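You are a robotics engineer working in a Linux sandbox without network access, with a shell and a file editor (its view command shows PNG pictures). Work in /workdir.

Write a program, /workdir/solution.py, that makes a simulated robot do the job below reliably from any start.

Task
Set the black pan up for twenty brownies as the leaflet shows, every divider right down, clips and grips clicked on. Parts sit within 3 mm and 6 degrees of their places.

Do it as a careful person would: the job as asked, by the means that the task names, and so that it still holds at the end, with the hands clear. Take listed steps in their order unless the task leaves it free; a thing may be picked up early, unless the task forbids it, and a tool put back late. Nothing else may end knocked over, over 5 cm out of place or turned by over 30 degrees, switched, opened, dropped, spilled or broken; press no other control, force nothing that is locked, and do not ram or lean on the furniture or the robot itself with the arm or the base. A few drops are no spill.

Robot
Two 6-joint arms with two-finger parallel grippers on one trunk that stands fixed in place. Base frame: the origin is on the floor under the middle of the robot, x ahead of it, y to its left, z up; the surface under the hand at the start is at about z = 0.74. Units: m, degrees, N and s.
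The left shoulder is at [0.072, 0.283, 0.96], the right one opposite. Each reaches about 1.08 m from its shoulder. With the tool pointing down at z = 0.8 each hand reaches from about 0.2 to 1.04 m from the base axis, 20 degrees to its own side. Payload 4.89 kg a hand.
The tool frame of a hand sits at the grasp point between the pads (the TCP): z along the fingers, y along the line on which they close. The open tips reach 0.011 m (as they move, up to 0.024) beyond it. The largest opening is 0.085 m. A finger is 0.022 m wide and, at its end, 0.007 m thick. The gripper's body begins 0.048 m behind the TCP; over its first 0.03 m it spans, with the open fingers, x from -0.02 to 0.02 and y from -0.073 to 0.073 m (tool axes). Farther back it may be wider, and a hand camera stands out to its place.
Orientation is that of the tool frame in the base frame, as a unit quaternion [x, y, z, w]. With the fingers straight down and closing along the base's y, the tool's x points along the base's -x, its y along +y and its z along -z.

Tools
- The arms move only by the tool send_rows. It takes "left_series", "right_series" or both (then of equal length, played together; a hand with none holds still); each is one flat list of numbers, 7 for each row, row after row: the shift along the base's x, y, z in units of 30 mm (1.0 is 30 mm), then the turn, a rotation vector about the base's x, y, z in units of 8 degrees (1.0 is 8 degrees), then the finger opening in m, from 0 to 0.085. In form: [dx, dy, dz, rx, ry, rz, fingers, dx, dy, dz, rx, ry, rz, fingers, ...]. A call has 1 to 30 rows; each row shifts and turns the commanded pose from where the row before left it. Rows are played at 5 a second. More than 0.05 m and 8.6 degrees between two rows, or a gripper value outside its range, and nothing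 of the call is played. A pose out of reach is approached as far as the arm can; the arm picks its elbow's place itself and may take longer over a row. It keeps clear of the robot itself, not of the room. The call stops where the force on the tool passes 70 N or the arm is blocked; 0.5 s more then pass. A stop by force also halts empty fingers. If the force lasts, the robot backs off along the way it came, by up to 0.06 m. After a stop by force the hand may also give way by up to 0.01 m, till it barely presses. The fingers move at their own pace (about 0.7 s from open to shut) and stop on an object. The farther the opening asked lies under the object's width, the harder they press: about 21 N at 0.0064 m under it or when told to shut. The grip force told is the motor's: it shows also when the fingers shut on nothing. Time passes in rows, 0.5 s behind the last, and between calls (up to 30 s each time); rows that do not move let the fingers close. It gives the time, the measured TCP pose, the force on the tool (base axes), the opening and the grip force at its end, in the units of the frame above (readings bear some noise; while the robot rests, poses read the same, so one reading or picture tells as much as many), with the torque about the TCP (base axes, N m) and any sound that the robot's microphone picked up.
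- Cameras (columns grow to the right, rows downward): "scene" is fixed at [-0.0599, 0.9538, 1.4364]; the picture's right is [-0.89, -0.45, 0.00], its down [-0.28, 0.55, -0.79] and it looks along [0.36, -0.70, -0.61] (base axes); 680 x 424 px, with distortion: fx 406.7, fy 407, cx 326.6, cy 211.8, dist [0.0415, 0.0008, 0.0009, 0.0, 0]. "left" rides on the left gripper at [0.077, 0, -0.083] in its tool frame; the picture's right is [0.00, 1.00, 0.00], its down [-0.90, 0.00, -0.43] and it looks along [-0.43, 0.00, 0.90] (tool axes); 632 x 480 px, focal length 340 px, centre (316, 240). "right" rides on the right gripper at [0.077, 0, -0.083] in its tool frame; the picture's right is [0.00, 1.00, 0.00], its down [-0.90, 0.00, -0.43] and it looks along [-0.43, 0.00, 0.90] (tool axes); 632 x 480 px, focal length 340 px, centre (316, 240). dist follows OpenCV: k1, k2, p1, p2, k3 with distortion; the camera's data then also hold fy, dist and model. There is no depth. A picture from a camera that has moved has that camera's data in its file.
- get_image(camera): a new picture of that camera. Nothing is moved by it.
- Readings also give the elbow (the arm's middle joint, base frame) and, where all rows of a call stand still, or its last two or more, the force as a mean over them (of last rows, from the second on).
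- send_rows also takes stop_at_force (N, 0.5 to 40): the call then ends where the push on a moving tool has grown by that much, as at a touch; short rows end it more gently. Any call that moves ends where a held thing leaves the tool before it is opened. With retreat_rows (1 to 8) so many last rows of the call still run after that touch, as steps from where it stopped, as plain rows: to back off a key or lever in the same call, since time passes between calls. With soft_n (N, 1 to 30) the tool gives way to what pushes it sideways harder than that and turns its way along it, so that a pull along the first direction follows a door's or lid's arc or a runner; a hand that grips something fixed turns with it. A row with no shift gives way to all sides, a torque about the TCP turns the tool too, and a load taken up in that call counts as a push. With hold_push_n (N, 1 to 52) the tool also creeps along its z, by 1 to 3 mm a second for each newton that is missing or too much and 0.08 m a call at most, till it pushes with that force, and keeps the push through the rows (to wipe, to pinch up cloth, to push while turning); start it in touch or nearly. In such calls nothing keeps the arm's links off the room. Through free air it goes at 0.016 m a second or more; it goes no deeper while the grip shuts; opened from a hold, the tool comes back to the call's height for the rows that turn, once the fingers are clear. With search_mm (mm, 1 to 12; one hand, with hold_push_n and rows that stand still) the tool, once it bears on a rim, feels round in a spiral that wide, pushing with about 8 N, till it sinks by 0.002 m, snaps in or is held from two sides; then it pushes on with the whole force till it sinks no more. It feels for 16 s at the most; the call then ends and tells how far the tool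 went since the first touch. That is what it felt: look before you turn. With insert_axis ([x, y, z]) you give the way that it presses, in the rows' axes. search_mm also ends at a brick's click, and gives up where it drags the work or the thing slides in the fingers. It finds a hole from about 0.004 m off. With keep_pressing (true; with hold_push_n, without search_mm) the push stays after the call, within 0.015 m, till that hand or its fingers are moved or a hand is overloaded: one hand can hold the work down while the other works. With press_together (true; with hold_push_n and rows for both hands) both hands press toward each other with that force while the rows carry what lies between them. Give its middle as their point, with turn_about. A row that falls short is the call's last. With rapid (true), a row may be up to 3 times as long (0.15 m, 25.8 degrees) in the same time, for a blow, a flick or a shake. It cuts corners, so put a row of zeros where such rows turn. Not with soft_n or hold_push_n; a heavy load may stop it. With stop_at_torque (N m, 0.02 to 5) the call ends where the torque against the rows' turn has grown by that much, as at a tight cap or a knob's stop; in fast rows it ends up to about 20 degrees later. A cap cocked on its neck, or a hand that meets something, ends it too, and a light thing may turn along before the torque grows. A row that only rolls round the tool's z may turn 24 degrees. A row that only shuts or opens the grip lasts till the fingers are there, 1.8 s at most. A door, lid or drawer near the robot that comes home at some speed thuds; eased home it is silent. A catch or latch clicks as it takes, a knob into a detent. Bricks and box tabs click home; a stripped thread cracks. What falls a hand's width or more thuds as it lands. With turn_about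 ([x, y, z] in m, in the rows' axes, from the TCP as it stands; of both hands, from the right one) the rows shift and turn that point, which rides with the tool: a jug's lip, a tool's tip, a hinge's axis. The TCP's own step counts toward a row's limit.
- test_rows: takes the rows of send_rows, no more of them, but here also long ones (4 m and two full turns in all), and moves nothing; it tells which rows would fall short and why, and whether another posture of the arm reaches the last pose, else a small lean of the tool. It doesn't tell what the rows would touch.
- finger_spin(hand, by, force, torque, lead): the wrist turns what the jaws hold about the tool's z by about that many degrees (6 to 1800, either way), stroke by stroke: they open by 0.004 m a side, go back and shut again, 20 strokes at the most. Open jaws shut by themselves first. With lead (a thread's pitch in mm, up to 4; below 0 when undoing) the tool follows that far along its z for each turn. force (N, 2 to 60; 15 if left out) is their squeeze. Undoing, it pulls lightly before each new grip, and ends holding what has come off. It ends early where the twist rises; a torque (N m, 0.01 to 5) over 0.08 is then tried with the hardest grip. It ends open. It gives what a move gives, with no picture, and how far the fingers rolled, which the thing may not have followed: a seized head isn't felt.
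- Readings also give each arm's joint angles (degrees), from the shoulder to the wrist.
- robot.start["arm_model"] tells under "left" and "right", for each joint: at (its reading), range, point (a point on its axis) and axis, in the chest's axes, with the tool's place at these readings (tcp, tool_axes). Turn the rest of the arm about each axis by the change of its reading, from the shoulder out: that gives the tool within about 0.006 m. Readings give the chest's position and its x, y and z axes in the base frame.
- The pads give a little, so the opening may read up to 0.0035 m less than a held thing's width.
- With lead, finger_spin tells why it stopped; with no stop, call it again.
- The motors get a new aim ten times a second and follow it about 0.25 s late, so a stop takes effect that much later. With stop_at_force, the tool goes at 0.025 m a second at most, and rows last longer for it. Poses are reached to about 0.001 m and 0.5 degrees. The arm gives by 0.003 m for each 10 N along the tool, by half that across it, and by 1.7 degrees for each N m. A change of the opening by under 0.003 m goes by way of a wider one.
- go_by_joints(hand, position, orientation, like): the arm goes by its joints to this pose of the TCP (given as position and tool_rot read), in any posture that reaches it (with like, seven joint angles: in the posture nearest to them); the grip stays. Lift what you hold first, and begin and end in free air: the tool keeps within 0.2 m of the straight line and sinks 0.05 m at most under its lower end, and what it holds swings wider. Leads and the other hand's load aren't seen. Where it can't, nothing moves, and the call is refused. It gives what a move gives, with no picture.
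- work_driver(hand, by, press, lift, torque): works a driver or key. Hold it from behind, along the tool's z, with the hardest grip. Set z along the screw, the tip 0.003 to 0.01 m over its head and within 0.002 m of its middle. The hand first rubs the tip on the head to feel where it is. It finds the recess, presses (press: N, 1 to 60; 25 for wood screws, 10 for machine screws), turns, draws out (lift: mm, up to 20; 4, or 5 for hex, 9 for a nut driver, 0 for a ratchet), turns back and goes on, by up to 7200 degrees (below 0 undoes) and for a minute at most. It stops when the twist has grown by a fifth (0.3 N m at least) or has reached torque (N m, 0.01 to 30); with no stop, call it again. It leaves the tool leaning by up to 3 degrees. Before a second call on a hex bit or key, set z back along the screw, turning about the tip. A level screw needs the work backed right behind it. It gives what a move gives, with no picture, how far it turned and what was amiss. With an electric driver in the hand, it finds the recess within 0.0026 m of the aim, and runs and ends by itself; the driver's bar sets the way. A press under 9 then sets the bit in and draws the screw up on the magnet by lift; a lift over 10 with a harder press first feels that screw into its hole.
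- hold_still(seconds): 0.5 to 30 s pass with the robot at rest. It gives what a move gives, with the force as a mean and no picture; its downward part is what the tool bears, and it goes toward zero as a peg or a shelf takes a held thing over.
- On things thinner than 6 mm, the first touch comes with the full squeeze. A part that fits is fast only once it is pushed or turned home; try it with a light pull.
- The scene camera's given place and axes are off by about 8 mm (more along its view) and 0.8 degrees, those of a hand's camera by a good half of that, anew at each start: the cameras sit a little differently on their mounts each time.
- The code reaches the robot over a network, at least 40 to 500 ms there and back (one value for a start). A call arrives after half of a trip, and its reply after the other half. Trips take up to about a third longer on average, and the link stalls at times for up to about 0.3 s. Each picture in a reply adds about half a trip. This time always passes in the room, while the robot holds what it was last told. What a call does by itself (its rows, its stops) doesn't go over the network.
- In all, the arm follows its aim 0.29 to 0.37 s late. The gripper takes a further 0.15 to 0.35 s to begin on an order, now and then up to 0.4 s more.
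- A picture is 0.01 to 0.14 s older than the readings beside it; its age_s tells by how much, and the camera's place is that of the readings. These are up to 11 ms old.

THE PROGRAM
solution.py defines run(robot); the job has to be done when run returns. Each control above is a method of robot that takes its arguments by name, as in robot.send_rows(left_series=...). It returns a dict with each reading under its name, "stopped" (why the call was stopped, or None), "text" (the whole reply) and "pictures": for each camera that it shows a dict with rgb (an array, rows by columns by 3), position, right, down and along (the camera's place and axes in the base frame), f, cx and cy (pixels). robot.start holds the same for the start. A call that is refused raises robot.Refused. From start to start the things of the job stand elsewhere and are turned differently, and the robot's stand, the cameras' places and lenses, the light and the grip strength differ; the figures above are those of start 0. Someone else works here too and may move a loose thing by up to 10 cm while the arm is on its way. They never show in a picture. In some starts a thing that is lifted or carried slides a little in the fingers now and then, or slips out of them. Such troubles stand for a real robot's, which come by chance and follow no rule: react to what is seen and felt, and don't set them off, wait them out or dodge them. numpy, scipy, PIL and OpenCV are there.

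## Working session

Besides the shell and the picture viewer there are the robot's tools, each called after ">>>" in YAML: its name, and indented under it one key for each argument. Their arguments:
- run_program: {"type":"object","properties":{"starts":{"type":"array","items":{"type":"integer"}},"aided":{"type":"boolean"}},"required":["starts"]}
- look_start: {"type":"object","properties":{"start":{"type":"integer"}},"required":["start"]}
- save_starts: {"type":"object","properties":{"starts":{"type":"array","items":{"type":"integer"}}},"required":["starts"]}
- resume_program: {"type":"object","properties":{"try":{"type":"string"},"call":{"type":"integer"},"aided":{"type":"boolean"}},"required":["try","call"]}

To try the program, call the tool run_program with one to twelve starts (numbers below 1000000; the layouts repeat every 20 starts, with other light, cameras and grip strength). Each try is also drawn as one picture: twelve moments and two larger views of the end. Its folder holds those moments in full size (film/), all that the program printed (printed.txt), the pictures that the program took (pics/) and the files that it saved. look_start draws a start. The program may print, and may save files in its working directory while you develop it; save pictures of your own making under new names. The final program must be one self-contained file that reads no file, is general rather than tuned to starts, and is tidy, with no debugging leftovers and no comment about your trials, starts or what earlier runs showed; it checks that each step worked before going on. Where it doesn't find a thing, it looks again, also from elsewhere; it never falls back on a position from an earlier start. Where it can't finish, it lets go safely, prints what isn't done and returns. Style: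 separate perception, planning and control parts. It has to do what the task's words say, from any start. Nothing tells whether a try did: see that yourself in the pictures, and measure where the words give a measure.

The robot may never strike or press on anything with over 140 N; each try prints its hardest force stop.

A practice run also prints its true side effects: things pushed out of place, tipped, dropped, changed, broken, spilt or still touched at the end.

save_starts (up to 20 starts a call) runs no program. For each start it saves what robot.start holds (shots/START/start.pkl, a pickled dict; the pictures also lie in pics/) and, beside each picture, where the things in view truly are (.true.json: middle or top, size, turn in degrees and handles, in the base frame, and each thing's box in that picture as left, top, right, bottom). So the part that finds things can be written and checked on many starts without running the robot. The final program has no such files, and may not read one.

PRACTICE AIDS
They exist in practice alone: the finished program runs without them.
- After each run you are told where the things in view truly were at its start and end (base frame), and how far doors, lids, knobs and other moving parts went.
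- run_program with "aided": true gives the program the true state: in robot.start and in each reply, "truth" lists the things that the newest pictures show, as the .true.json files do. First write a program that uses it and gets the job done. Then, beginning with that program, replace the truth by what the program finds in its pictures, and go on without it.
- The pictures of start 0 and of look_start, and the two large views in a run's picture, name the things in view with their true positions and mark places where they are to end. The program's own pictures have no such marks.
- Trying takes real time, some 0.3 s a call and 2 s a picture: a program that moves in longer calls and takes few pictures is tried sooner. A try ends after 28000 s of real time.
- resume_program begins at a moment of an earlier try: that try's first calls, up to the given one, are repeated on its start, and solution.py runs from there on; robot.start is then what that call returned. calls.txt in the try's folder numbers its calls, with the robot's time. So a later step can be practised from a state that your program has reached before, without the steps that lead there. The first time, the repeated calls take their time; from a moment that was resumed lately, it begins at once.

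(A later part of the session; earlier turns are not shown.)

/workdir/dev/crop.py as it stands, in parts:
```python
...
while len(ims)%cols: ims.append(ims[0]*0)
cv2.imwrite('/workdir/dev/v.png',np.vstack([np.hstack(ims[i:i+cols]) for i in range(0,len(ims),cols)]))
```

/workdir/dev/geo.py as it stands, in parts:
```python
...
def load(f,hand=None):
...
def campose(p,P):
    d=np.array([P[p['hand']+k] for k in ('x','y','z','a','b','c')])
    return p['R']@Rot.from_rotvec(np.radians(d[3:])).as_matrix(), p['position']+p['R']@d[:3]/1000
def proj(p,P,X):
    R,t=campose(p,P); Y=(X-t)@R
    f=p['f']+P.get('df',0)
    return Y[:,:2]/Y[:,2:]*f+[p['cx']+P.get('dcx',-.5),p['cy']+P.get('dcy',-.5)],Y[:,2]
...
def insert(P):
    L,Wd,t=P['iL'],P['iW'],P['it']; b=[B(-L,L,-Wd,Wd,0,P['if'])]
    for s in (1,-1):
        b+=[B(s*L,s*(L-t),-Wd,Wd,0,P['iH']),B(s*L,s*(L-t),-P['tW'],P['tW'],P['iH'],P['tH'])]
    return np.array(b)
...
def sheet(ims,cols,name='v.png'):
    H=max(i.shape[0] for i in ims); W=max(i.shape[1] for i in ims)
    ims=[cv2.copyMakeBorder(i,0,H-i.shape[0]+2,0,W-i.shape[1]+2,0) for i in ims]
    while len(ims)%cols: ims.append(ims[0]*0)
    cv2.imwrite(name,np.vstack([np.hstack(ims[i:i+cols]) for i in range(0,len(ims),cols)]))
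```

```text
truly, at the start (base frame, m): square-cornered baking pan middle [0.516, 0.05, 0.768], turned -91.0 degrees; lifting insert middle [0.458, 0.436, 0.78], turned -17.0 degrees; long divider middle [0.566, -0.251, 0.768], turned -93.0 degrees; long divider middle [0.599, -0.253, 0.768], turned -93.0 degrees; long divider middle [0.631, -0.255, 0.768], turned -93.0 degrees; short divider middle [0.434, -0.243, 0.768], turned -93.0 degrees; short divider middle [0.467, -0.245, 0.768], turned -93.0 degrees; short divider middle [0.5, -0.247, 0.768], turned -93.0 degrees; short divider middle [0.533, -0.249, 0.768], turned -93.0 degrees; rim clip middle [0.342, 0.072, 0.748], turned 40.0 degrees; handle grip middle [0.342, 0.167, 0.749], turned -19.0 degrees; rim clip middle [0.323, -0.036, 0.748], turned -35.0 degrees; handle grip middle [0.306, -0.183, 0.749], turned 145.0 degrees; strip holder middle [0.533, -0.249, 0.751], turned -93.0 degrees; leaflet middle [0.784, 0.136, 0.873], turned -92.0 degrees
truly, at the end (base frame, m): square-cornered baking pan middle [0.516, 0.05, 0.768], turned -91.0 degrees; lifting insert middle [0.516, 0.051, 0.787], turned 89.0 degrees; long divider middle [0.47, 0.051, 0.77], turned -91.0 degrees; long divider middle [0.516, 0.051, 0.77], turned -91.0 degrees; long divider middle [0.562, 0.051, 0.789], turned -91.0 degrees; short divider middle [0.515, -0.017, 0.774], turned 179.0 degrees; short divider middle [0.515, 0.028, 0.781], turned 179.0 degrees; short divider middle [0.516, 0.07, 0.791], turned -176.0 degrees; short divider middle [0.516, 0.118, 0.817], turned -179.0 degrees; rim clip middle [0.651, 0.108, 0.75], turned 174.0 degrees; handle grip middle [0.518, 0.202, 0.797], turned -91.0 degrees; rim clip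 middle [0.323, -0.038, 0.748], turned -35.0 degrees; handle grip middle [0.513, -0.103, 0.797], turned 89.0 degrees; strip holder middle [0.532, -0.249, 0.751], turned -93.0 degrees
 measured one None [ 0.3208 -0.0379  0.8774]
SHORT left [0.4198 0.0517 0.877 ] [-91.0, 0, 0] [ 0.3208 -0.0379  0.8774] 55.6 ['stopped in row 2 (left hand): the held thing left the tool; the commanded pose is now the measured one']
    hover t=293 rel [-91.3 -95.8  83.4] yaw -34.0 tilt 0 [0.74, 0.756] op 0.0 21.0 F [-0.6, 0.5, 0.0] T [-0.03, -0.02, 0.01]
LOST rim
== handle 2
    at t=308 rel [-0.9  0.1 18.4] yaw 0.0 tilt 0 [0.74, 0.758] op 0.0402 0.0 F [-0.3, -0.1, 0.0] T [-0.01, 0.02, 0.01]
    lifted t=311 rel [-0.7 -0.2 18.1] yaw 0.0 tilt 0 [0.85, 0.868] op 0.0218 25.3 F [-0.7, 0.0, 0.2] T [0.01, 0.0, -0.01]
    hover t=316 rel [-0.8 -0.2 18.8] yaw 0.0 tilt 0 [0.804, 0.822] op 0.0218 25.9 F [-0.4, -0.5, 0.2] T [0.0, -0.01, -0.01]
STOPPED touch snap [0.5171 0.202  0.816 ]
    down dz=1.0 dxy [-1.6 -0.4] [-1.7, -1.4, -0.9] [0.04, 0.08, 0.01] snap
== handle 3
    at t=336 rel [ 0.2 -0.1 18.1] yaw 0.0 tilt 0 [0.74, 0.758] op 0.0405 0.1 F [0.7, -0.4, 0.7] T [0.03, 0.04, 0.0]
    lifted t=339 rel [-0.2  0.4 17.6] yaw 0.0 tilt 0 [0.849, 0.867] op 0.0221 26.4 F [-0.7, -0.2, 0.3] T [-0.02, 0.03, 0.0]
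    hover t=344 rel [ 0.2  0.4 18. ] yaw 0.0 tilt 0 [0.805, 0.824] op 0.0221 25.8 F [0.0, 0.0, 0.2] T [0.0, -0.05, -0.01]
STOPPED touch snap [ 0.5137 -0.1029  0.8148]
    down dz=-0.2 dxy [ 0.4 -0.5] [-0.1, -0.6, -0.9] [-0.09, -0.08, -0.05] snap
   truth square-cornered baking pan [0.516, 0.05, 0.768] [0.327, 0.195, 0.057] -91.0 0 [0.74, 0.797]
   truth lifting insert [0.516, 0.051, 0.787] [0.238, 0.186, 0.08] 89.0 0 [0.747, 0.827]
   truth long divider [0.47, 0.051, 0.77] [0.23, 0.002, 0.04] -91.0 1 [0.75, 0.79]
   truth long divider [0.516, 0.051, 0.77] [0.23, 0.002, 0.04] -91.0 0 [0.75, 0.79]
   truth long divider [0.562, 0.051, 0.789] [0.23, 0.002, 0.04] -91.0 10 [0.75, 0.828]
   truth short divider [0.515, -0.017, 0.774] [0.184, 0.002, 0.04] 179.0 6 [0.751, 0.798]
   truth short divider [0.515, 0.028, 0.781] [0.184, 0.002, 0.04] 179.0 8 [0.754, 0.807]
   truth short divider [0.516, 0.07, 0.791] [0.184, 0.002, 0.04] -176.0 9 [0.769, 0.813]
   truth short divider [0.516, 0.118, 0.817] [0.184, 0.002, 0.04] -179.0 6 [0.79, 0.844]
   truth rim clip [0.651, 0.108, 0.75] [0.058, 0.02, 0.016] 174.0 90 [0.74, 0.76]
   truth handle grip [0.518, 0.202, 0.797] [0.022, 0.084, 0.018] -91.0 0 [0.788, 0.806]
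   truth rim clip [0.323, -0.038, 0.748] [0.058, 0.02, 0.016] -35.0 0 [0.74, 0.756]
   truth handle grip [0.513, -0.103, 0.797] [0.022, 0.084, 0.018] 89.0 0 [0.788, 0.806]

start 14: the program ran to its end; ended at 372 s after 249 calls; force stops 0; side effects: none; picture: runs/012_start14/film.png
truly, at the start (base frame, m): square-cornered baking pan middle [0.493, 0.145, 0.768], turned -86.0 degrees; lifting insert middle [0.487, 0.429, 0.78], turned 2.0 degrees; long divider middle [0.495, -0.278, 0.768], turned -115.0 degrees; long divider middle [0.525, -0.292, 0.768], turned -115.0 degrees; long divider middle [0.555, -0.306, 0.768], turned -115.0 degrees; short divider middle [0.375, -0.222, 0.768], turned -115.0 degrees; short divider middle [0.405, -0.236, 0.768], turned -115.0 degrees; short divider middle [0.435, -0.25, 0.768], turned -115.0 degrees; short divider middle [0.465, -0.264, 0.768], turned -115.0 degrees; rim clip middle [0.327, 0.143, 0.748], turned 143.0 degrees; handle grip middle [0.328, 0.243, 0.749], turned 20.0 degrees; rim clip middle [0.316, 0.013, 0.748], turned -14.0 degrees; handle grip middle [0.311, -0.085, 0.749], turned -87.0 degrees; strip holder middle [0.465, -0.264, 0.751], turned -115.0 degrees; leaflet middle [0.795, 0.083, 0.873], turned -91.0 degrees
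truly, at the end (base frame, m): square-cornered baking pan middle [0.493, 0.145, 0.768], turned -86.0 degrees; lifting insert middle [0.493, 0.146, 0.787], turned 94.0 degrees; long divider middle [0.447, 0.143, 0.77], turned -86.0 degrees; long divider middle [0.493, 0.146, 0.77], turned -86.0 degrees; long divider middle [0.538, 0.15, 0.789], turned -85.0 degrees; short divider middle [0.497, 0.078, 0.774], turned -176.0 degrees; short divider middle [0.494, 0.124, 0.78], turned -176.0 degrees; short divider middle [0.49, 0.169, 0.786], turned -176.0 degrees; short divider middle [0.486, 0.212, 0.816], turned -174.0 degrees; rim clip middle [0.655, 0.114, 0.748], turned -17.0 degrees; handle grip middle [0.482, 0.297, 0.797], turned 93.0 degrees; rim clip middle [0.397, 0.138, 0.802], turned -86.0 degrees; handle grip middle [0.503, -0.007, 0.799], turned -87.0 degrees; strip holder middle [0.465, -0.264, 0.751], turned -115.0 degrees
-0.03]
    lifted t=299 rel [ 0.7 -0.1 19. ] yaw 0.0 tilt 0 [0.849, 0.865] op 0.0199 22.7 F [-0.5, 0.0, -0.4] T [0.01, 0.04, 0.0]
    hover t=305 rel [ 0.9 -0.1 19.6] yaw 0.0 tilt 0 [0.804, 0.82] op 0.0199 22.9 F [0.8, -0.1, -0.7] T [0.04, -0.02, 0.03]
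STOPPED touch None [0.3972 0.1384 0.8241]
    down dz=6.1 dxy [0.2 0.1] [0.6, 0.7, 0.5] [0.0, 0.01, 0.03] None
== handle 2
    at t=322 rel [ 0.3  0.2 17.8] yaw 0.0 tilt 0 [0.74, 0.758] op 0.0396 0.0 F [0.2, 0.9, 0.6] T [-0.01, -0.02, 0.03]
    lifted t=325 rel [-0.3  0.4 17.8] yaw 0.0 tilt 0 [0.849, 0.867] op 0.0217 23.1 F [0.0, -0.8, 0.4] T [0.04, 0.01, -0.07]
    hover t=330 rel [-0.5  0.1 18.1] yaw -1.0 tilt 0 [0.805, 0.824] op 0.0217 22.8 F [0.2, 0.2, 0.0] T [-0.01, 0.02, -0.06]
STOPPED touch snap [0.482  0.297  0.8152]
    down dz=0.2 dxy [-0.4 -0. ] [0.5, 0.7, -2.0] [-0.05, 0.06, -0.02] snap
== handle 3
    at t=351 rel [ 0.5 -0.7 18. ] yaw 0.0 tilt 0 [0.74, 0.758] op 0.0398 0.2 F [-0.5, -0.6, 0.3] T [0.01, 0.0, 0.0]
    lifted t=354 rel [ 0.3  0.2 18.2] yaw -1.0 tilt 0 [0.85, 0.868] op 0.022 22.2 F [0.6, 0.0, 0.1] T [0.04, -0.05, 0.04]
    hover t=359 rel [ 0.8  0.2 17.8] yaw -1.0 tilt 0 [0.805, 0.823] op 0.022 23.0 F [0.9, -0.4, -0.3] T [0.02, 0.02, 0.0]
STOPPED touch snap [ 0.5041 -0.0072  0.8154]
    down dz=0.4 dxy [ 0.5 -0.2] [1.7, -1.4, -1.7] [-0.12, -0.01, -0.04] snap
   truth square-cornered baking pan [0.493, 0.145, 0.768] [0.327, 0.195, 0.057] -86.0 0 [0.74, 0.797]
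   truth lifting insert [0.493, 0.146, 0.787] [0.238, 0.186, 0.08] 94.0 0 [0.747, 0.827]
   truth long divider [0.447, 0.143, 0.77] [0.23, 0.002, 0.04] -86.0 2 [0.75, 0.79]
   truth long divider [0.493, 0.146, 0.77] [0.23, 0.002, 0.04] -86.0 2 [0.75, 0.79]
   truth long divider [0.538, 0.15, 0.789] [0.23, 0.002, 0.04] -85.0 10 [0.75, 0.828]
   truth short divider [0.497, 0.078, 0.774] [0.184, 0.002, 0.04] -176.0 6 [0.75, 0.798]
   truth short divider [0.494, 0.124, 0.78] [0.184, 0.002, 0.04] -176.0 8 [0.751, 0.808]
   truth short divider [0.49, 0.169, 0.786] [0.184, 0.002, 0.04] -176.0 12 [0.756, 0.817]
   truth short divider [0.486, 0.212, 0.816] [0.184, 0.002, 0.04] -174.0 7 [0.785, 0.846]
   truth rim clip [0.655, 0.114, 0.748] [0.058, 0.02, 0.016] -17.0 180 [0.74, 0.756]
   truth handle grip [0.482, 0.297, 0.797] [0.022, 0.084, 0.018] 93.0 0 [0.788, 0.806]
   truth rim clip [0.397, 0.138, 0.802] [0.058, 0.02, 0.016] -86.0 6 [0.791, 0.813]
   truth handle grip [0.503, -0.007, 0.799] [0.022, 0.084, 0.018] -87.0 0 [0.79, 0.808]
```

```bash
cd /workdir; ls runs
```

```text
002_start0
003_start0
004_start0
005_start0
006_start0
007_start0
008_start0
009_start0
010_start0
011_start1
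011_start2
012_start10
012_start11
012_start12
012_start13
012_start14
012_start3
012_start4
012_start5
012_start6
012_start7
012_start8
012_start9
```

```bash
cd /workdir; cat > dev/an.py <<'EOF'
import re,sys,glob,numpy as np
for d in sorted(glob.glob(sys.argv[1]),key=lambda s:int(s.split('start')[1])):
    print('#####',d); cur='ins'; at=None
    for l in open(d+'/printed.txt'):
        l=l.rstrip()
        if l.startswith('=='): cur=l[3:]; at=None
        m=re.match(r'\s+(at|lifted|hover) t=\d+ rel \[(.*?)\] yaw (\S+) tilt (\d+)',l)
        if m:
            r=np.array(m[2].split(),float)
            if m[1]=='at': at=r
            elif at is not None and (abs(r-at).max()>2.6 or int(m[4])>1) and abs(r-at).max()<40: print(cur,'at',at,l[:110].strip())
        if l.startswith(('MOVED','LOST','HEARD')) or (l.startswith('STOPPED') and 'touch' not in l): print(cur,l[:170])
        if l.startswith('SHORT') and not cur.startswith('handle'): print(cur,l[:120])
        m=re.match(r'\s+down dz=(\S+)',l)
        if m and (cur=='ins' or cur.startswith('long')) and abs(float(m[1]))>1.5: print(cur,l[:90].strip())
EOF
python3 dev/an.py 'runs/012_*'; grep TEST runs/012_start3/printed.txt | cut -c1-900
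```

```text
##### runs/012_start3
ins STOPPED stopped in row 13 (left hand): the held thing left the tool; the commanded pose is now the measured one None [0.5487 0.3136 0.8994]
ins SHORT left [0.5409 0.2787 0.899 ] [1.0, 0, -1.1] [0.5487 0.3136 0.8994] 6.4 ['stopped in row 13 (left hand): the held th
ins MOVED square-cornered baking pan [0.543, 0.161, 0.768] -89.0 -> [0.578, 0.005, 0.768] -66.0 t 67.8 hands [0.5408 0.2793 0.8871] [ 0.5458 -0.0231  1.0198]
ins MOVED leaflet [0.803, 0.126, 0.873] -90.0 -> [0.809, 0.126, 0.873] -89.0 t 67.8 hands [0.5408 0.2793 0.8871] [ 0.5458 -0.0231  1.0198]
ins LOST lifting
long 3 down dz=-2.9 dxy [ 0.3 -0.1] [-0.9, -0.5, 0.4] [0.1, 0.02, 0.01] None
long 2 down dz=-2.7 dxy [-1.2  0.3] [0.1, 0.2, 0.1] [0.07, 0.03, 0.0] None
long 1 down dz=-3.3 dxy [ 0.3 -0.2] [0.9, 0.3, 1.6] [-0.11, -0.05, 0.01] None
short -1 at [-23.   -0.   23.7] lifted t=189 rel [-22.4  -0.4  28.4] yaw 0.0 tilt 5 [0.847, 0.902] op 0.0022 20.6 F [-0.4, 0.0, 0.1] T [0.
short -1 at [-23.   -0.   23.7] hover t=195 rel [-22.5  -0.2  28.8] yaw 0.0 tilt 5 [0.793, 0.848] op 0.0022 21.0 F [0.4, 0.6, -1.1] T [0.0
rim 1 at [-0.2 -0.5 19. ] lifted t=299 rel [ 0.   0.1 21.9] yaw 0.0 tilt 0 [0.846, 0.863] op 0.0198 26.6 F [-0.2, -0.5, -1.5] T [-0.
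rim 1 at [-0.2 -0.5 19. ] hover t=305 rel [ 0.1  0.3 22.6] yaw 0.0 tilt 0 [0.801, 0.817] op 0.0198 26.9 F [-0.2, 0.8, -0.3] T [-0.01
handle 2 MOVED handle [0.318 0.319 0.74 ] [0.307, 0.295, 0.749] 58.0
handle 2 LOST handle
##### runs/012_start4
ins at [   0.3 -117.    38.9] lifted t=70 rel [  -0.4 -117.    41.5] yaw 0.0 tilt 1 [0.813, 0.899] op 0.0033 32.7 F [0.5, 0.4, -3.4] T [
long 2 down dz=74.6 dxy [1.  0.3] [-0.4, 0.3, -0.1] [-0.01, 0.01, -0.01] None
##### runs/012_start5
ins at [  -0.2 -117.1   38.6] lifted t=64 rel [  -0.8 -116.8   41.6] yaw 0.0 tilt 1 [0.815, 0.899] op 0.0034 28.1 F [-0.4, 0.3, -1.8] T
ins down dz=48.0 dxy [0.9 0.9] [0.1, 0.2, -3.1] [0.35, -0.02, 0.04] None
long 3 at [-0.3 -0.2 24.4] hover t=102 rel [-0.6  0.  23.3] yaw 3.0 tilt 6 [0.793, 0.855] op 0.0029 26.2 F [10.2, -5.2, 19.2] T [-0.1
long 3 down dz=44.6 dxy [4.3 0.4] [1.8, -1.1, -4.3] [0.01, -0.25, 0.39] None
long 3 SHORT right [0.4889 0.1236 0.902 ] None [0.4885 0.1226 0.9042] 2.3 []
long 2 down dz=65.0 dxy [0.1 0.4] [0.3, 0.1, 2.4] [0.01, 0.02, 0.02] None
long 1 down dz=46.9 dxy [-0.3 -0. ] [-0.6, 0.2, 1.4] [-0.19, -0.03, 0.05] None
short 0 at [-22.8  -0.6  23.7] hover t=178 rel [-22.8  -0.   19.8] yaw -1.0 tilt 12 [0.79, 0.866] op 0.0022 26.0 F [-0.3, -2.5, 1.7] T [-
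short -1 at [-23.4  -0.2  24.5] hover t=202 rel [-22.9   0.1  25. ] yaw 0.0 tilt 4 [0.805, 0.858] op 0.002 26.3 F [0.5, -1.6, 18.4] T [-0.
short -3 LOST short
rim 0 SHORT right [0.5421 0.12   0.844 ] [-93.0, 0, 0] [0.5435 0.1224 0.8554] 1.4 []
rim 0 at [-0.  -0.4 18.9] hover t=278 rel [ -0.2   1.7 -20.3] yaw 0.0 tilt 26 [0.832, 0.856] op 0.0225 22.3 F [5.5, 1.6, 11.7] T [-0
##### runs/012_start6
##### runs/012_start7
ins at [   0.3 -117.7   38.6] hover t=70 rel [  -0.2 -117.1   41.2] yaw 0.0 tilt 0 [0.808, 0.889] op 0.003 24.5 F [0.1, 0.3, -3.0] T [0.
long 1 down dz=21.3 dxy [-0.1  0.4] [0.5, 0.0, 0.6] [-0.06, -0.01, 0.01] None
rim 1 MOVED square-cornered baking pan [0.553, 0.136, 0.768] -94.0 -> [0.556, 0.136, 0.768] -94.0 t 321.8 hands [0.4218 0.6157 1.0508] [0.4554 0.1425 0.83  ]
##### runs/012_start8
ins STOPPED stopped in row 7 (left hand): the held thing left the tool; the commanded pose is now the measured one None [0.4821 0.6133 0.8983]
ins SHORT left [0.4566 0.3403 0.899 ] [9.0, 0, -1.1] [0.4821 0.6133 0.8983] 29.0 ['stopped in row 7 (left hand): the held th
ins LOST lifting
long 3 down dz=-3.1 dxy [0.2 0. ] [0.1, 0.9, 3.5] [0.0, 0.01, 0.02] None
long 2 down dz=-2.8 dxy [0.3 0.1] [0.1, 1.2, 0.3] [0.07, 0.02, -0.01] None
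long 1 at [-0.1 -0.8 24.2] hover t=164 rel [-0.2 -0.2 27.3] yaw 0.0 tilt 0 [0.802, 0.843] op 0.0022 25.7 F [0.2, 0.2, -0.7] T [0.02,
short 0 at [-23.5  -0.4  23.8] hover t=194 rel [-24.3   0.3  26.6] yaw 0.0 tilt 3 [0.798, 0.846] op 0.002 25.4 F [-0.1, -0.5, -1.0] T [0.
short -2 at [-22.8  -0.   24.1] hover t=251 rel [-22.    0.1  32.1] yaw 0.0 tilt 8 [0.785, 0.849] op 0.0017 25.2 F [0.2, 0.8, -0.8] T [-0.
short -3 SHORT left [0.42, 0.62, 1.05] [0, 0, 0] [0.4185 0.6203 1.0571] 0.6 []
rim 0 STOPPED stopped in row 21 (left hand): the arm was blocked (arm near the other arm); the commanded pose is now the measured one None [0.2715 0.1847 0.8955]
rim 0 SHORT right [0.259 0.251 0.877] [60.0, 0, 0] [0.2715 0.1847 0.8955] 6.3 ['stops so far: 1', 'stopped in row 21 (left han
rim 0 SHORT right [0.259 0.251 0.807] None [0.2645 0.2204 0.8455] 0.2 ['stops so far: 1']
rim 0 SHORT right [0.259 0.251 0.877] None [0.261  0.2487 0.8287] 0.2 ['stops so far: 1']
handle 2 LOST handle
##### runs/012_start9
ins down dz=50.5 dxy [-0.5  0.2] [0.1, 0.3, -2.9] [0.35, -0.09, 0.01] None
long 3 at [-0.1  0.3 24. ] lifted t=98 rel [ 0.3  0.2 28.7] yaw 0.0 tilt 0 [0.856, 0.896] op 0.0021 20.0 F [0.5, 0.2, -0.7] T [0.01,
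long 3 at [-0.1  0.3 24. ] hover t=104 rel [-0.5  0.4 28.6] yaw 0.0 tilt 0 [0.79, 0.831] op 0.0021 20.4 F [-0.1, -0.2, -0.7] T [0.01,
long 3 down dz=4.2 dxy [-0.3  0.1] [1.3, -0.2, 0.4] [-0.03, -0.06, 0.01] None
long 2 down dz=73.6 dxy [0.8 0.8] [-0.4, -0.3, -0.9] [0.01, -0.02, 0.01] None
short -2 STOPPED stopped in row 7 (right hand): the held thing left the tool; the commanded pose is now the measured one thud [ 0.4282 -0.1124  0.9031]
short -2 SHORT right [0.4194 0.118  0.902 ] [-7.0, 0, 0] [ 0.4282 -0.1124  0.9031] 66.3 ['heard: thud', 'stopped in row 7 (right 
short -2 HEARD thud
short -2 LOST short
rim 0 SHORT right [0.251 0.21  0.877] [-50.0, 0, 0] [0.2619 0.1697 0.8878] 3.9 []
rim 0 SHORT right [0.251 0.21  0.807] None [0.2622 0.1693 0.887 ] 0.1 []
rim 0 SHORT right [0.251 0.21  0.877] None [0.2617 0.1705 0.886 ] 0.0 []
rim 0 LOST rim
handle 2 LOST handle
##### runs/012_start10
short -3 at [-22.7  -0.6  23.6] hover t=319 rel [-22.8   0.1  26.5] yaw 0.0 tilt 3 [0.796, 0.847] op 0.0021 37.4 F [-0.5, -0.3, -0.5] T [0
rim 0 MOVED rim [0.354 0.266 0.74 ] [0.343, 0.349, 0.748] -111.0
##### runs/012_start11
long 3 down dz=38.5 dxy [0.6 0.2] [-0.6, -0.1, 0.7] [-0.05, 0.0, 0.03] None
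long 1 down dz=37.1 dxy [0.5 0.7] [0.0, 0.1, -1.3] [0.01, -0.04, 0.0] None
handle 2 LOST handle
handle 3 MOVED handle [ 0.347 -0.108  0.74 ] [0.367, -0.017, 0.749] 11.0
##### runs/012_start12
ins STOPPED stopped in row 2 (left hand): the held thing left the tool; the commanded pose is now the measured one None [0.5542 0.676  0.8987]
ins SHORT left [0.5569 0.2436 0.899 ] [2.0, 0, -1.1] [0.5542 0.676  0.8987] 37.7 ['stopped in row 2 (left hand): the held th
ins LOST lifting
long 3 STOPPED stopped in row 1 (right hand): the held thing left the tool; the commanded pose is now the measured one None [ 0.6719 -0.1907  0.9014]
long 3 SHORT right [0.607  0.1276 0.902 ] [92.0, 0, 0] [ 0.6719 -0.1907  0.9014] 7.7 ['stopped in row 1 (right hand): the held 
long 3 LOST long
long 2 down dz=-2.7 dxy [ 0.7 -0.4] [-0.2, -0.1, -0.4] [0.07, -0.01, 0.03] None
long 1 down dz=-3.0 dxy [0.6 0. ] [-0.2, -1.4, -1.0] [-0.02, 0.01, -0.04] None
short 0 at [-22.2   0.2  24.2] lifted t=171 rel [-21.4   0.1  25.1] yaw 0.0 tilt 2 [0.853, 0.898] op 0.0021 24.6 F [0.5, 0.3, -0.5] T [-0
short 0 at [-22.2   0.2  24.2] hover t=178 rel [-21.7   0.6  26.4] yaw 0.0 tilt 2 [0.8, 0.845] op 0.0021 25.0 F [-0.3, -0.5, -0.7] T [-0.
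short -1 at [-22.3   0.1  23.4] hover t=203 rel [-22.2   0.   25.1] yaw 0.0 tilt 2 [0.801, 0.847] op 0.0019 24.6 F [-0.3, -0.7, -0.4] T [0
##### runs/012_start13
ins at [-1.000e-01 -1.179e+02  3.910e+01] lifted t=62 rel [  -0.  -116.9   41.7] yaw 0.0 tilt 1 [0.814, 0.9] op 0.0034 22.5 F [0.5, 0.0, -3.0] T [-0
long 3 down dz=23.7 dxy [ 0.1 -0.7] [-0.7, -0.5, -1.2] [-0.02, -0.01, 0.05] None
short -3 at [-21.9   0.   24.3] hover t=238 rel [-21.5  -0.   27.1] yaw 0.0 tilt 3 [0.799, 0.847] op 0.0022 19.9 F [-0.5, -0.7, -0.7] T [0
short -3 SHORT right [ 0.4928 -0.0176  0.902 ] None [ 0.493  -0.0195  0.9025] 2.0 []
rim 1 STOPPED stopped in row 2 (left hand): the held thing left the tool; the commanded pose is now the measured one None [ 0.3208 -0.0379  0.8774]
rim 1 SHORT left [0.4198 0.0517 0.877 ] [-91.0, 0, 0] [ 0.3208 -0.0379  0.8774] 55.6 ['stopped in row 2 (left hand): the held 
rim 1 LOST rim
##### runs/012_start14
long 3 down dz=21.9 dxy [-0.1 -0.6] [0.9, 0.2, 0.1] [0.11, 0.01, 0.05] None
short -2 SHORT right [0.4727 0.1225 0.902 ] None [0.4735 0.124  0.9039] 2.0 []
short -3 at [-23.6   0.5  24.3] lifted t=241 rel [-23.9   0.2  26.3] yaw 0.0 tilt 2 [0.851, 0.899] op 0.002 16.9 F [-0.5, -0.1, -0.6] T [-
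short -3 at [-23.6   0.5  24.3] hover t=246 rel [-24.1  -0.1  26.9] yaw 0.0 tilt 2 [0.799, 0.846] op 0.002 16.9 F [0.4, -0.6, -0.2] T [0.0
TEST {'stopped': None, 'text': "left hand would fall short: row 1 (row 1: the arm would meet the robot's body; short by 0.032 m and 0.0 degrees; no clear posture reaches the last pose from here; it does with the tool turned by [-15.0, 0.0, 0.0] degrees about the base axes)", 'left hand would fall short': "row 1 (row 1: the arm would meet the robot's body; short by 0.032 m and 0.0 degrees; no clear posture reaches the last pose from here; it does with the tool turned by [-15.0, 0.0, 0.0] degrees about the base axes)", 'pictures': {}}
TEST {'stopped': None, 'text': 'every row is in reach', 'every row is in reach': '', 'pictures': {}}
```

```bash
cd /workdir; cat > dev/mont2.py <<'EOF'
import cv2,numpy as np,sys,glob
# mont2.py scale cols glob...
sc=float(sys.argv[1]); cols=int(sys.argv[2]); ims=[]
for g in sys.argv[3:]:
  for f in sorted(glob.glob(g)):
    im=cv2.imread(f)
    if im.shape[1]==632: im=im[::-1,::-1]
    im=cv2.resize(im,(int(632*sc),int(480*sc)),interpolation=cv2.INTER_AREA)
    cv2.putText(im,f.split('start')[-1][:-4],(int(200*sc),12),0,0.42,(255,0,0),1); ims.append(im)
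while len(ims)%cols: ims.append(ims[0]*0)
cv2.imwrite('/workdir/dev/v.png',np.vstack([np.hstack(ims[i:i+cols]) for i in range(0,len(ims),cols)]))
EOF
python3 dev/mont2.py 0.62 5 'runs/012_*/*surveyL.png' 'runs/012_start[3-9]/*surveyR.png' 'runs/012_start10/*surveyR.png'
```

```text
(no output)
```

View /workdir/dev/v.png

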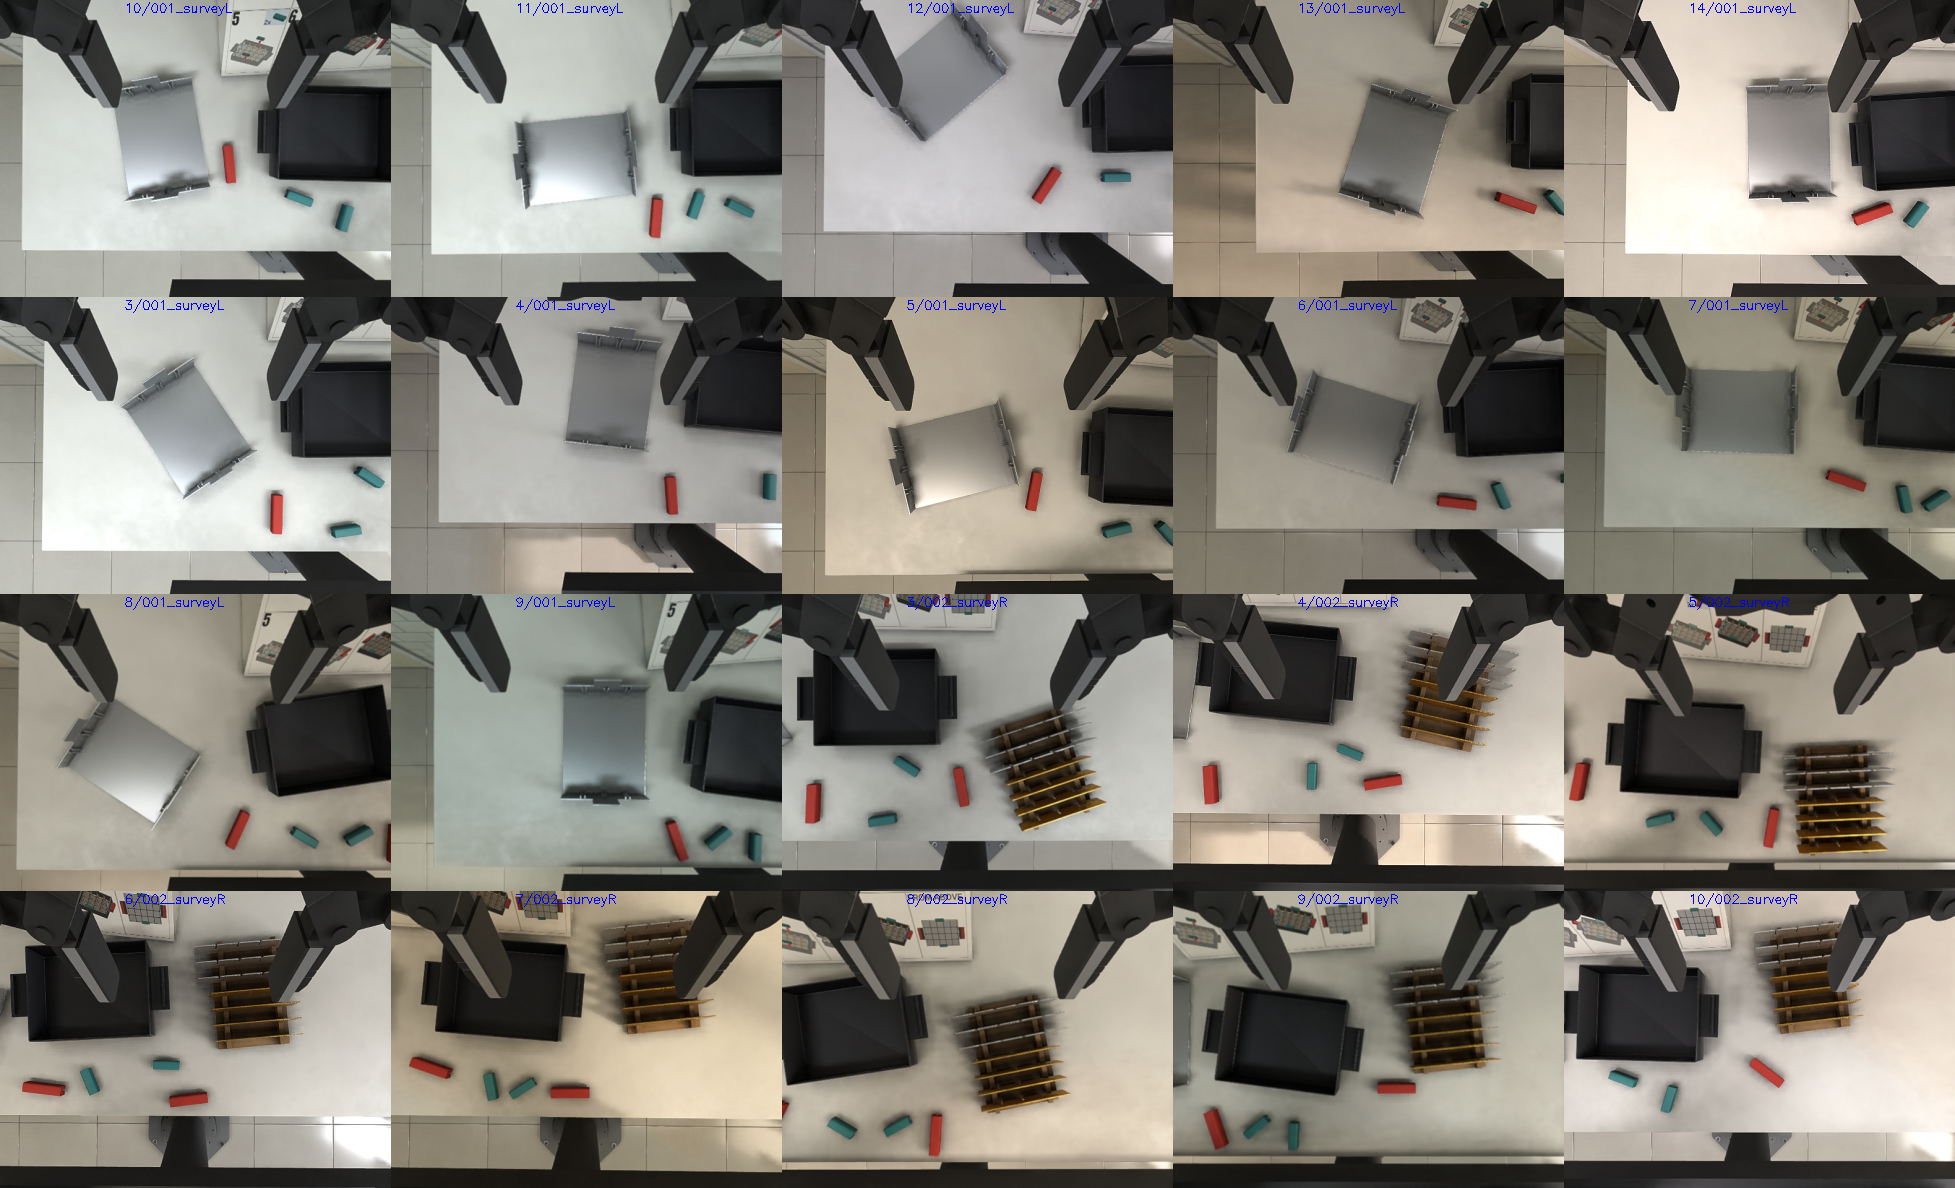

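```bash
mkdir -p /workdir/src; cd /workdir; cat > src/a_geometry.py <<'EOF'
"""Sets the divided brownie pan up: insert, long and short dividers, rim clips, handle grips.

Parts of this file: geometry, perception, planning, control, and the job that ties them together.
Poses are 4 x 4 matrices in the base frame; lengths are metres and angles degrees.
"""
import itertools

import cv2
import numpy as np
from scipy.spatial.transform import Rotation

# ======================================================================================
# Geometry
# ======================================================================================

MM = 0.001
TABLE_Z = 0.74
HANDS = ('left', 'right')


def pose(x=0.0, y=0.0, z=0.0, yaw=0.0, pitch=0.0, roll=0.0):
    result = np.eye(4)
    result[:3, :3] = Rotation.from_euler('ZYX', [yaw, pitch, roll], degrees=True).as_matrix()
    result[:3, 3] = x, y, z
    return result


def twist(step):
    """The pose of a shift step[:3] and a rotation vector step[3:] (radians)."""
    result = np.eye(4)
    result[:3, :3] = Rotation.from_rotvec(step[3:]).as_matrix()
    result[:3, 3] = step[:3]
    return result


def untwist(frame):
    return np.r_[frame[:3, 3], Rotation.from_matrix(frame[:3, :3]).as_rotvec()]


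def inverse(frame):
    result = np.eye(4)
    result[:3, :3] = frame[:3, :3].T
    result[:3, 3] = -frame[:3, 3] @ frame[:3, :3]
    return result


def apply(frame, points):
    return np.asarray(points) @ frame[:3, :3].T + frame[:3, 3]


def raised(frame, height):
    return pose(z=height) @ frame


def heading(frame):
    return np.degrees(np.arctan2(frame[1, 0], frame[0, 0]))


def tilt(frame):
    return np.degrees(np.arccos(np.clip(frame[2, 2], -1, 1)))


def distance(a, b):
    return np.linalg.norm(a[:3, 3] - b[:3, 3])


def angle(a, b):
    return np.degrees(np.linalg.norm(untwist(inverse(a) @ b)[3:]))


def wrap(degrees, period=360.0):
    return (degrees + period / 2) % period - period / 2


HALF_TURN = pose(yaw=180)
FINGERS_DOWN = pose(pitch=180)


def box(x0, x1, y0, y1, z0, z1):
    """Low and high corner of a box that is given in millimetres."""
    return np.sort(np.array([[x0, y0, z0], [x1, y1, z1]]) * MM, axis=0)


def corners(boxes):
    pick = np.array(list(itertools.product((0, 1), repeat=3)))
    return boxes[:, pick, np.arange(3)]


def box_edges(boxes):
    pairs = [(a, a | bit) for a in range(8) for bit in (1, 2, 4) if not a & bit]
    return corners(boxes)[:, pairs].reshape(-1, 2, 3)


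def sample(segments, spacing):
    """Points along the segments, and the unit direction at each."""
    points, directions = [], []
    for start, end in segments:
        length = np.linalg.norm(end - start)
        count = max(1, round(length / spacing))
        points.append(start + np.outer((np.arange(count) + 0.5) / count, end - start))
        directions.append(np.tile((end - start) / length, (count, 1)))
    return np.vstack(points), np.vstack(directions)


def path(*points):
    """Segments through points that are given in millimetres."""
    points = np.array(points) * MM
    return list(zip(points[:-1], points[1:]))


def first_hit(origin, rays, boxes):
    """For each ray, the multiple of it at which it first meets one of the boxes."""
    steps = (boxes[None] - origin) / np.where(np.abs(rays) < 1e-12, 1e-12, rays)[:, None, None, :]
    enter, leave = steps.min(2).max(2), steps.max(2).min(2)
    return np.where((enter < leave) & (leave > 0), enter, np.inf).min(1)


class Shape:
    """A thing as boxes in its own frame: origin under its middle, x along it, z up.

    outline: the edges that show from any side above it; patches: points that show its colour.
    """

    def __init__(self, name, colour, boxes, outline, patches, spacing=4 * MM, upright_edges=True):
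        self.name, self.colour, self.boxes = name, colour, np.array(boxes)
        edges = box_edges(self.boxes)
        lengths = np.abs(edges[:, 1] - edges[:, 0])
        keep = (lengths.max(1) > 6 * MM) & (upright_edges | (lengths[:, 2] == 0))
        self.points, self.directions = sample(edges[keep], spacing)
        self.outline = sample(outline, sum(np.linalg.norm(b - a) for a, b in outline) / 64)
        self.patches = np.array(patches) * MM
        self.corners = corners(self.boxes).reshape(-1, 3)
        self.low, self.high = self.corners.min(0), self.corners.max(0)
        self.middle = (self.low + self.high) / 2


def pan_shape():
    boxes, outline = [box(-123.7, 123.7, -97.7, 97.7, 4.5, 7)], []
    for s in (1, -1):
        boxes += [box(-123.7, 123.7, 94.7 * s, 97.7 * s, 4.5, 56.2), box(120.7 * s, 123.7 * s, -97.7, 97.7, 4.5, 56.2),
                  box(123.7 * s, 163.6 * s, -45.1, 45.1, 45.6, 47.6), box(150.8 * s, 154 * s, -40, 40, 47.6, 55.5)]
        outline += path((124 * s, 45, 47), (164 * s, 45, 47), (164 * s, -45, 47), (124 * s, -45, 47))
        outline += path((124, 45 * s, 56), (124, 98 * s, 56), (-124, 98 * s, 56), (-124, 45 * s, 56))
    patches = [(x, y, 50) for x in (-110, -40, 40, 110) for y in (-85, 0, 85)] + [(-140, 0, 47), (140, 0, 47)]
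    return Shape('pan', 'black', boxes, outline, patches, upright_edges=False)


def insert_shape():
    boxes, outline = [box(-119, 119, -93, 93, 0, 3)], []
    for s in (1, -1):
        boxes += [box(116 * s, 119 * s, -93, 93, 0, 42), box(116 * s, 119 * s, -26, 26, 42, 80)]
        outline += path((-116, 93 * s, 2), (116, 93 * s, 2)) + path((118 * s, -26, 80), (118 * s, 26, 80))
        outline += path((118, 93 * s, 2), (118, 93 * s, 42), (118, 26 * s, 42))
        outline += path((-118, 93 * s, 2), (-118, 93 * s, 42), (-118, 26 * s, 42))
    return Shape('insert', 'steel', boxes, outline, [(x, y, 3) for x in (-80, -27, 27, 80) for y in (-65, 0, 65)])


def holder_shape():
    boxes = [box(-80, 80, -118, 118, 0, 8), box(53, 63, -118, 118, 8, 22), box(-63, -53, -118, 118, 8, 22)]
    outline = path((80, 118, 6), (-80, 118, 6), (-80, -118, 6), (80, -118, 6), (80, 118, 6))
    patches = [(x, y, 12) for x in (-65, 0, 65) for y in (-110, -50, 0, 50, 110)]
    return Shape('holder', 'wood', boxes, outline, patches)


def divider_shape(name, colour, half, notches, notched, whole):
    """A plate that is whole between the heights `whole` and has its notches between those of `notched`."""
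    cuts = [-half] + [x + side for x in notches for side in (-1.5, 1.5)] + [half]
    boxes = [box(-half, half, -1, 1, *whole)] + [box(a, b, -1, 1, *notched) for a, b in zip(cuts[::2], cuts[1::2])]
    outline = path((-half, 0, 0), (half, 0, 0), (half, 0, 40), (-half, 0, 40), (-half, 0, 0))
    patches = [(x * half, 0, z) for x in (-0.85, -0.4, 0.4, 0.85) for z in (10, 30)]
    return Shape(name, colour, boxes, outline, patches, spacing=3 * MM)


def block_shape(name, colour, half_length, half_width, height):
    """A clip or a grip; the narrower top box stands for its rounded shoulders."""
    x, y, z = half_length, half_width, height
    boxes = [box(-x, x, -y, y, 0, z - 2), box(-x, x, 2 - y, y - 2, z - 2, z)]
    outline = path((x, y, z / 2), (-x, y, z / 2), (-x, -y, z / 2), (x, -y, z / 2), (x, y, z / 2))
    return Shape(name, colour, boxes, outline, [(k * x, 0, z / 2) for k in (-0.8, -0.4, 0, 0.4, 0.8)], spacing=2 * MM)


LONG_ROWS, SHORT_ROWS = (46, 0, -46), (-69, -23, 23, 69)
PAN, INSERT, HOLDER = pan_shape(), insert_shape(), holder_shape()
LONG = divider_shape('long divider', 'steel', 115, SHORT_ROWS, (20, 40), (0, 20))
SHORT = divider_shape('short divider', 'brass', 92, sorted(LONG_ROWS), (0, 20), (20, 40))
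CLIP = block_shape('rim clip', 'teal', 29, 10, 16)
GRIP = block_shape('handle grip', 'red', 42, 11, 18)


def tip_reach(opening):
    """How far the fingertips reach beyond the TCP; they swing back as they open."""
    return np.interp(opening, [0, 0.02, 0.04, 0.06, 0.085], [0.024, 0.0235, 0.0215, 0.018, 0.011])


def gripper_boxes(opening):
    """Fingers, linkage, body, camera and wrist in the tool frame."""
    gap, tip = opening / MM / 2, tip_reach(opening) / MM
    boxes = [box(-38, 38, -45, 45, -135, -65), box(-55, 55, -55, 55, -300, -135), box(55, 105, -25, 25, -125, -85)]
    for s in (1, -1):
        boxes += [box(-11, 11, gap * s, (gap + 8) * s, tip - 8, tip),
                  box(-11, 11, gap * s, (gap + 14) * s, tip - 40, tip - 8),
                  box(-14, 14, gap * s, (gap + 30) * s, tip - 55, tip - 32),
                  box(-20, 20, (gap * 0.6 + 3) * s, (gap * 0.5 + 52) * s, -78, tip - 50)]
    return np.array(boxes)
EOF
cat > dev/t1.py <<'EOF'
import sys,pickle; sys.path.insert(0,'/workdir/dev')
exec(open('/workdir/src/a_geometry.py').read())
import geo
P=pickle.load(open('/workdir/dev/P3.pkl','rb')); ims=[]
import glob
fs=sorted(glob.glob('/workdir/runs/005_start0/fing_left_*.pkl')); print(fs)
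for f in fs:
    p=geo.load(f,'left'); R,t=geo.campose(p,P)
    T=np.eye(4); T[:3,:3]=Rotation.from_quat(p['last']['left_tool_rot']).as_matrix(); T[:3,3]=p['tcp']
    im=(255*(p['rgb'][...,::-1]/255.)**0.6).astype(np.uint8).copy()
    for b in corners(gripper_boxes(p['last']['left_opening']))[3:]:
        uv,z=geo.proj(p,P,apply(T,b))
        cv2.polylines(im,[cv2.convexHull(uv.astype(np.int32))],True,(255,0,0),1)
    ims.append(im[200:][::-1,::-1].copy())
geo.sheet(ims,3,'/workdir/dev/v.png')
EOF
python3 dev/t1.py
```

```text
['/workdir/runs/005_start0/fing_left_00.pkl', '/workdir/runs/005_start0/fing_left_10.pkl', '/workdir/runs/005_start0/fing_left_20.pkl', '/workdir/runs/005_start0/fing_left_30.pkl', '/workdir/runs/005_start0/fing_left_40.pkl', '/workdir/runs/005_start0/fing_left_60.pkl', '/workdir/runs/005_start0/fing_left_85.pkl']
```

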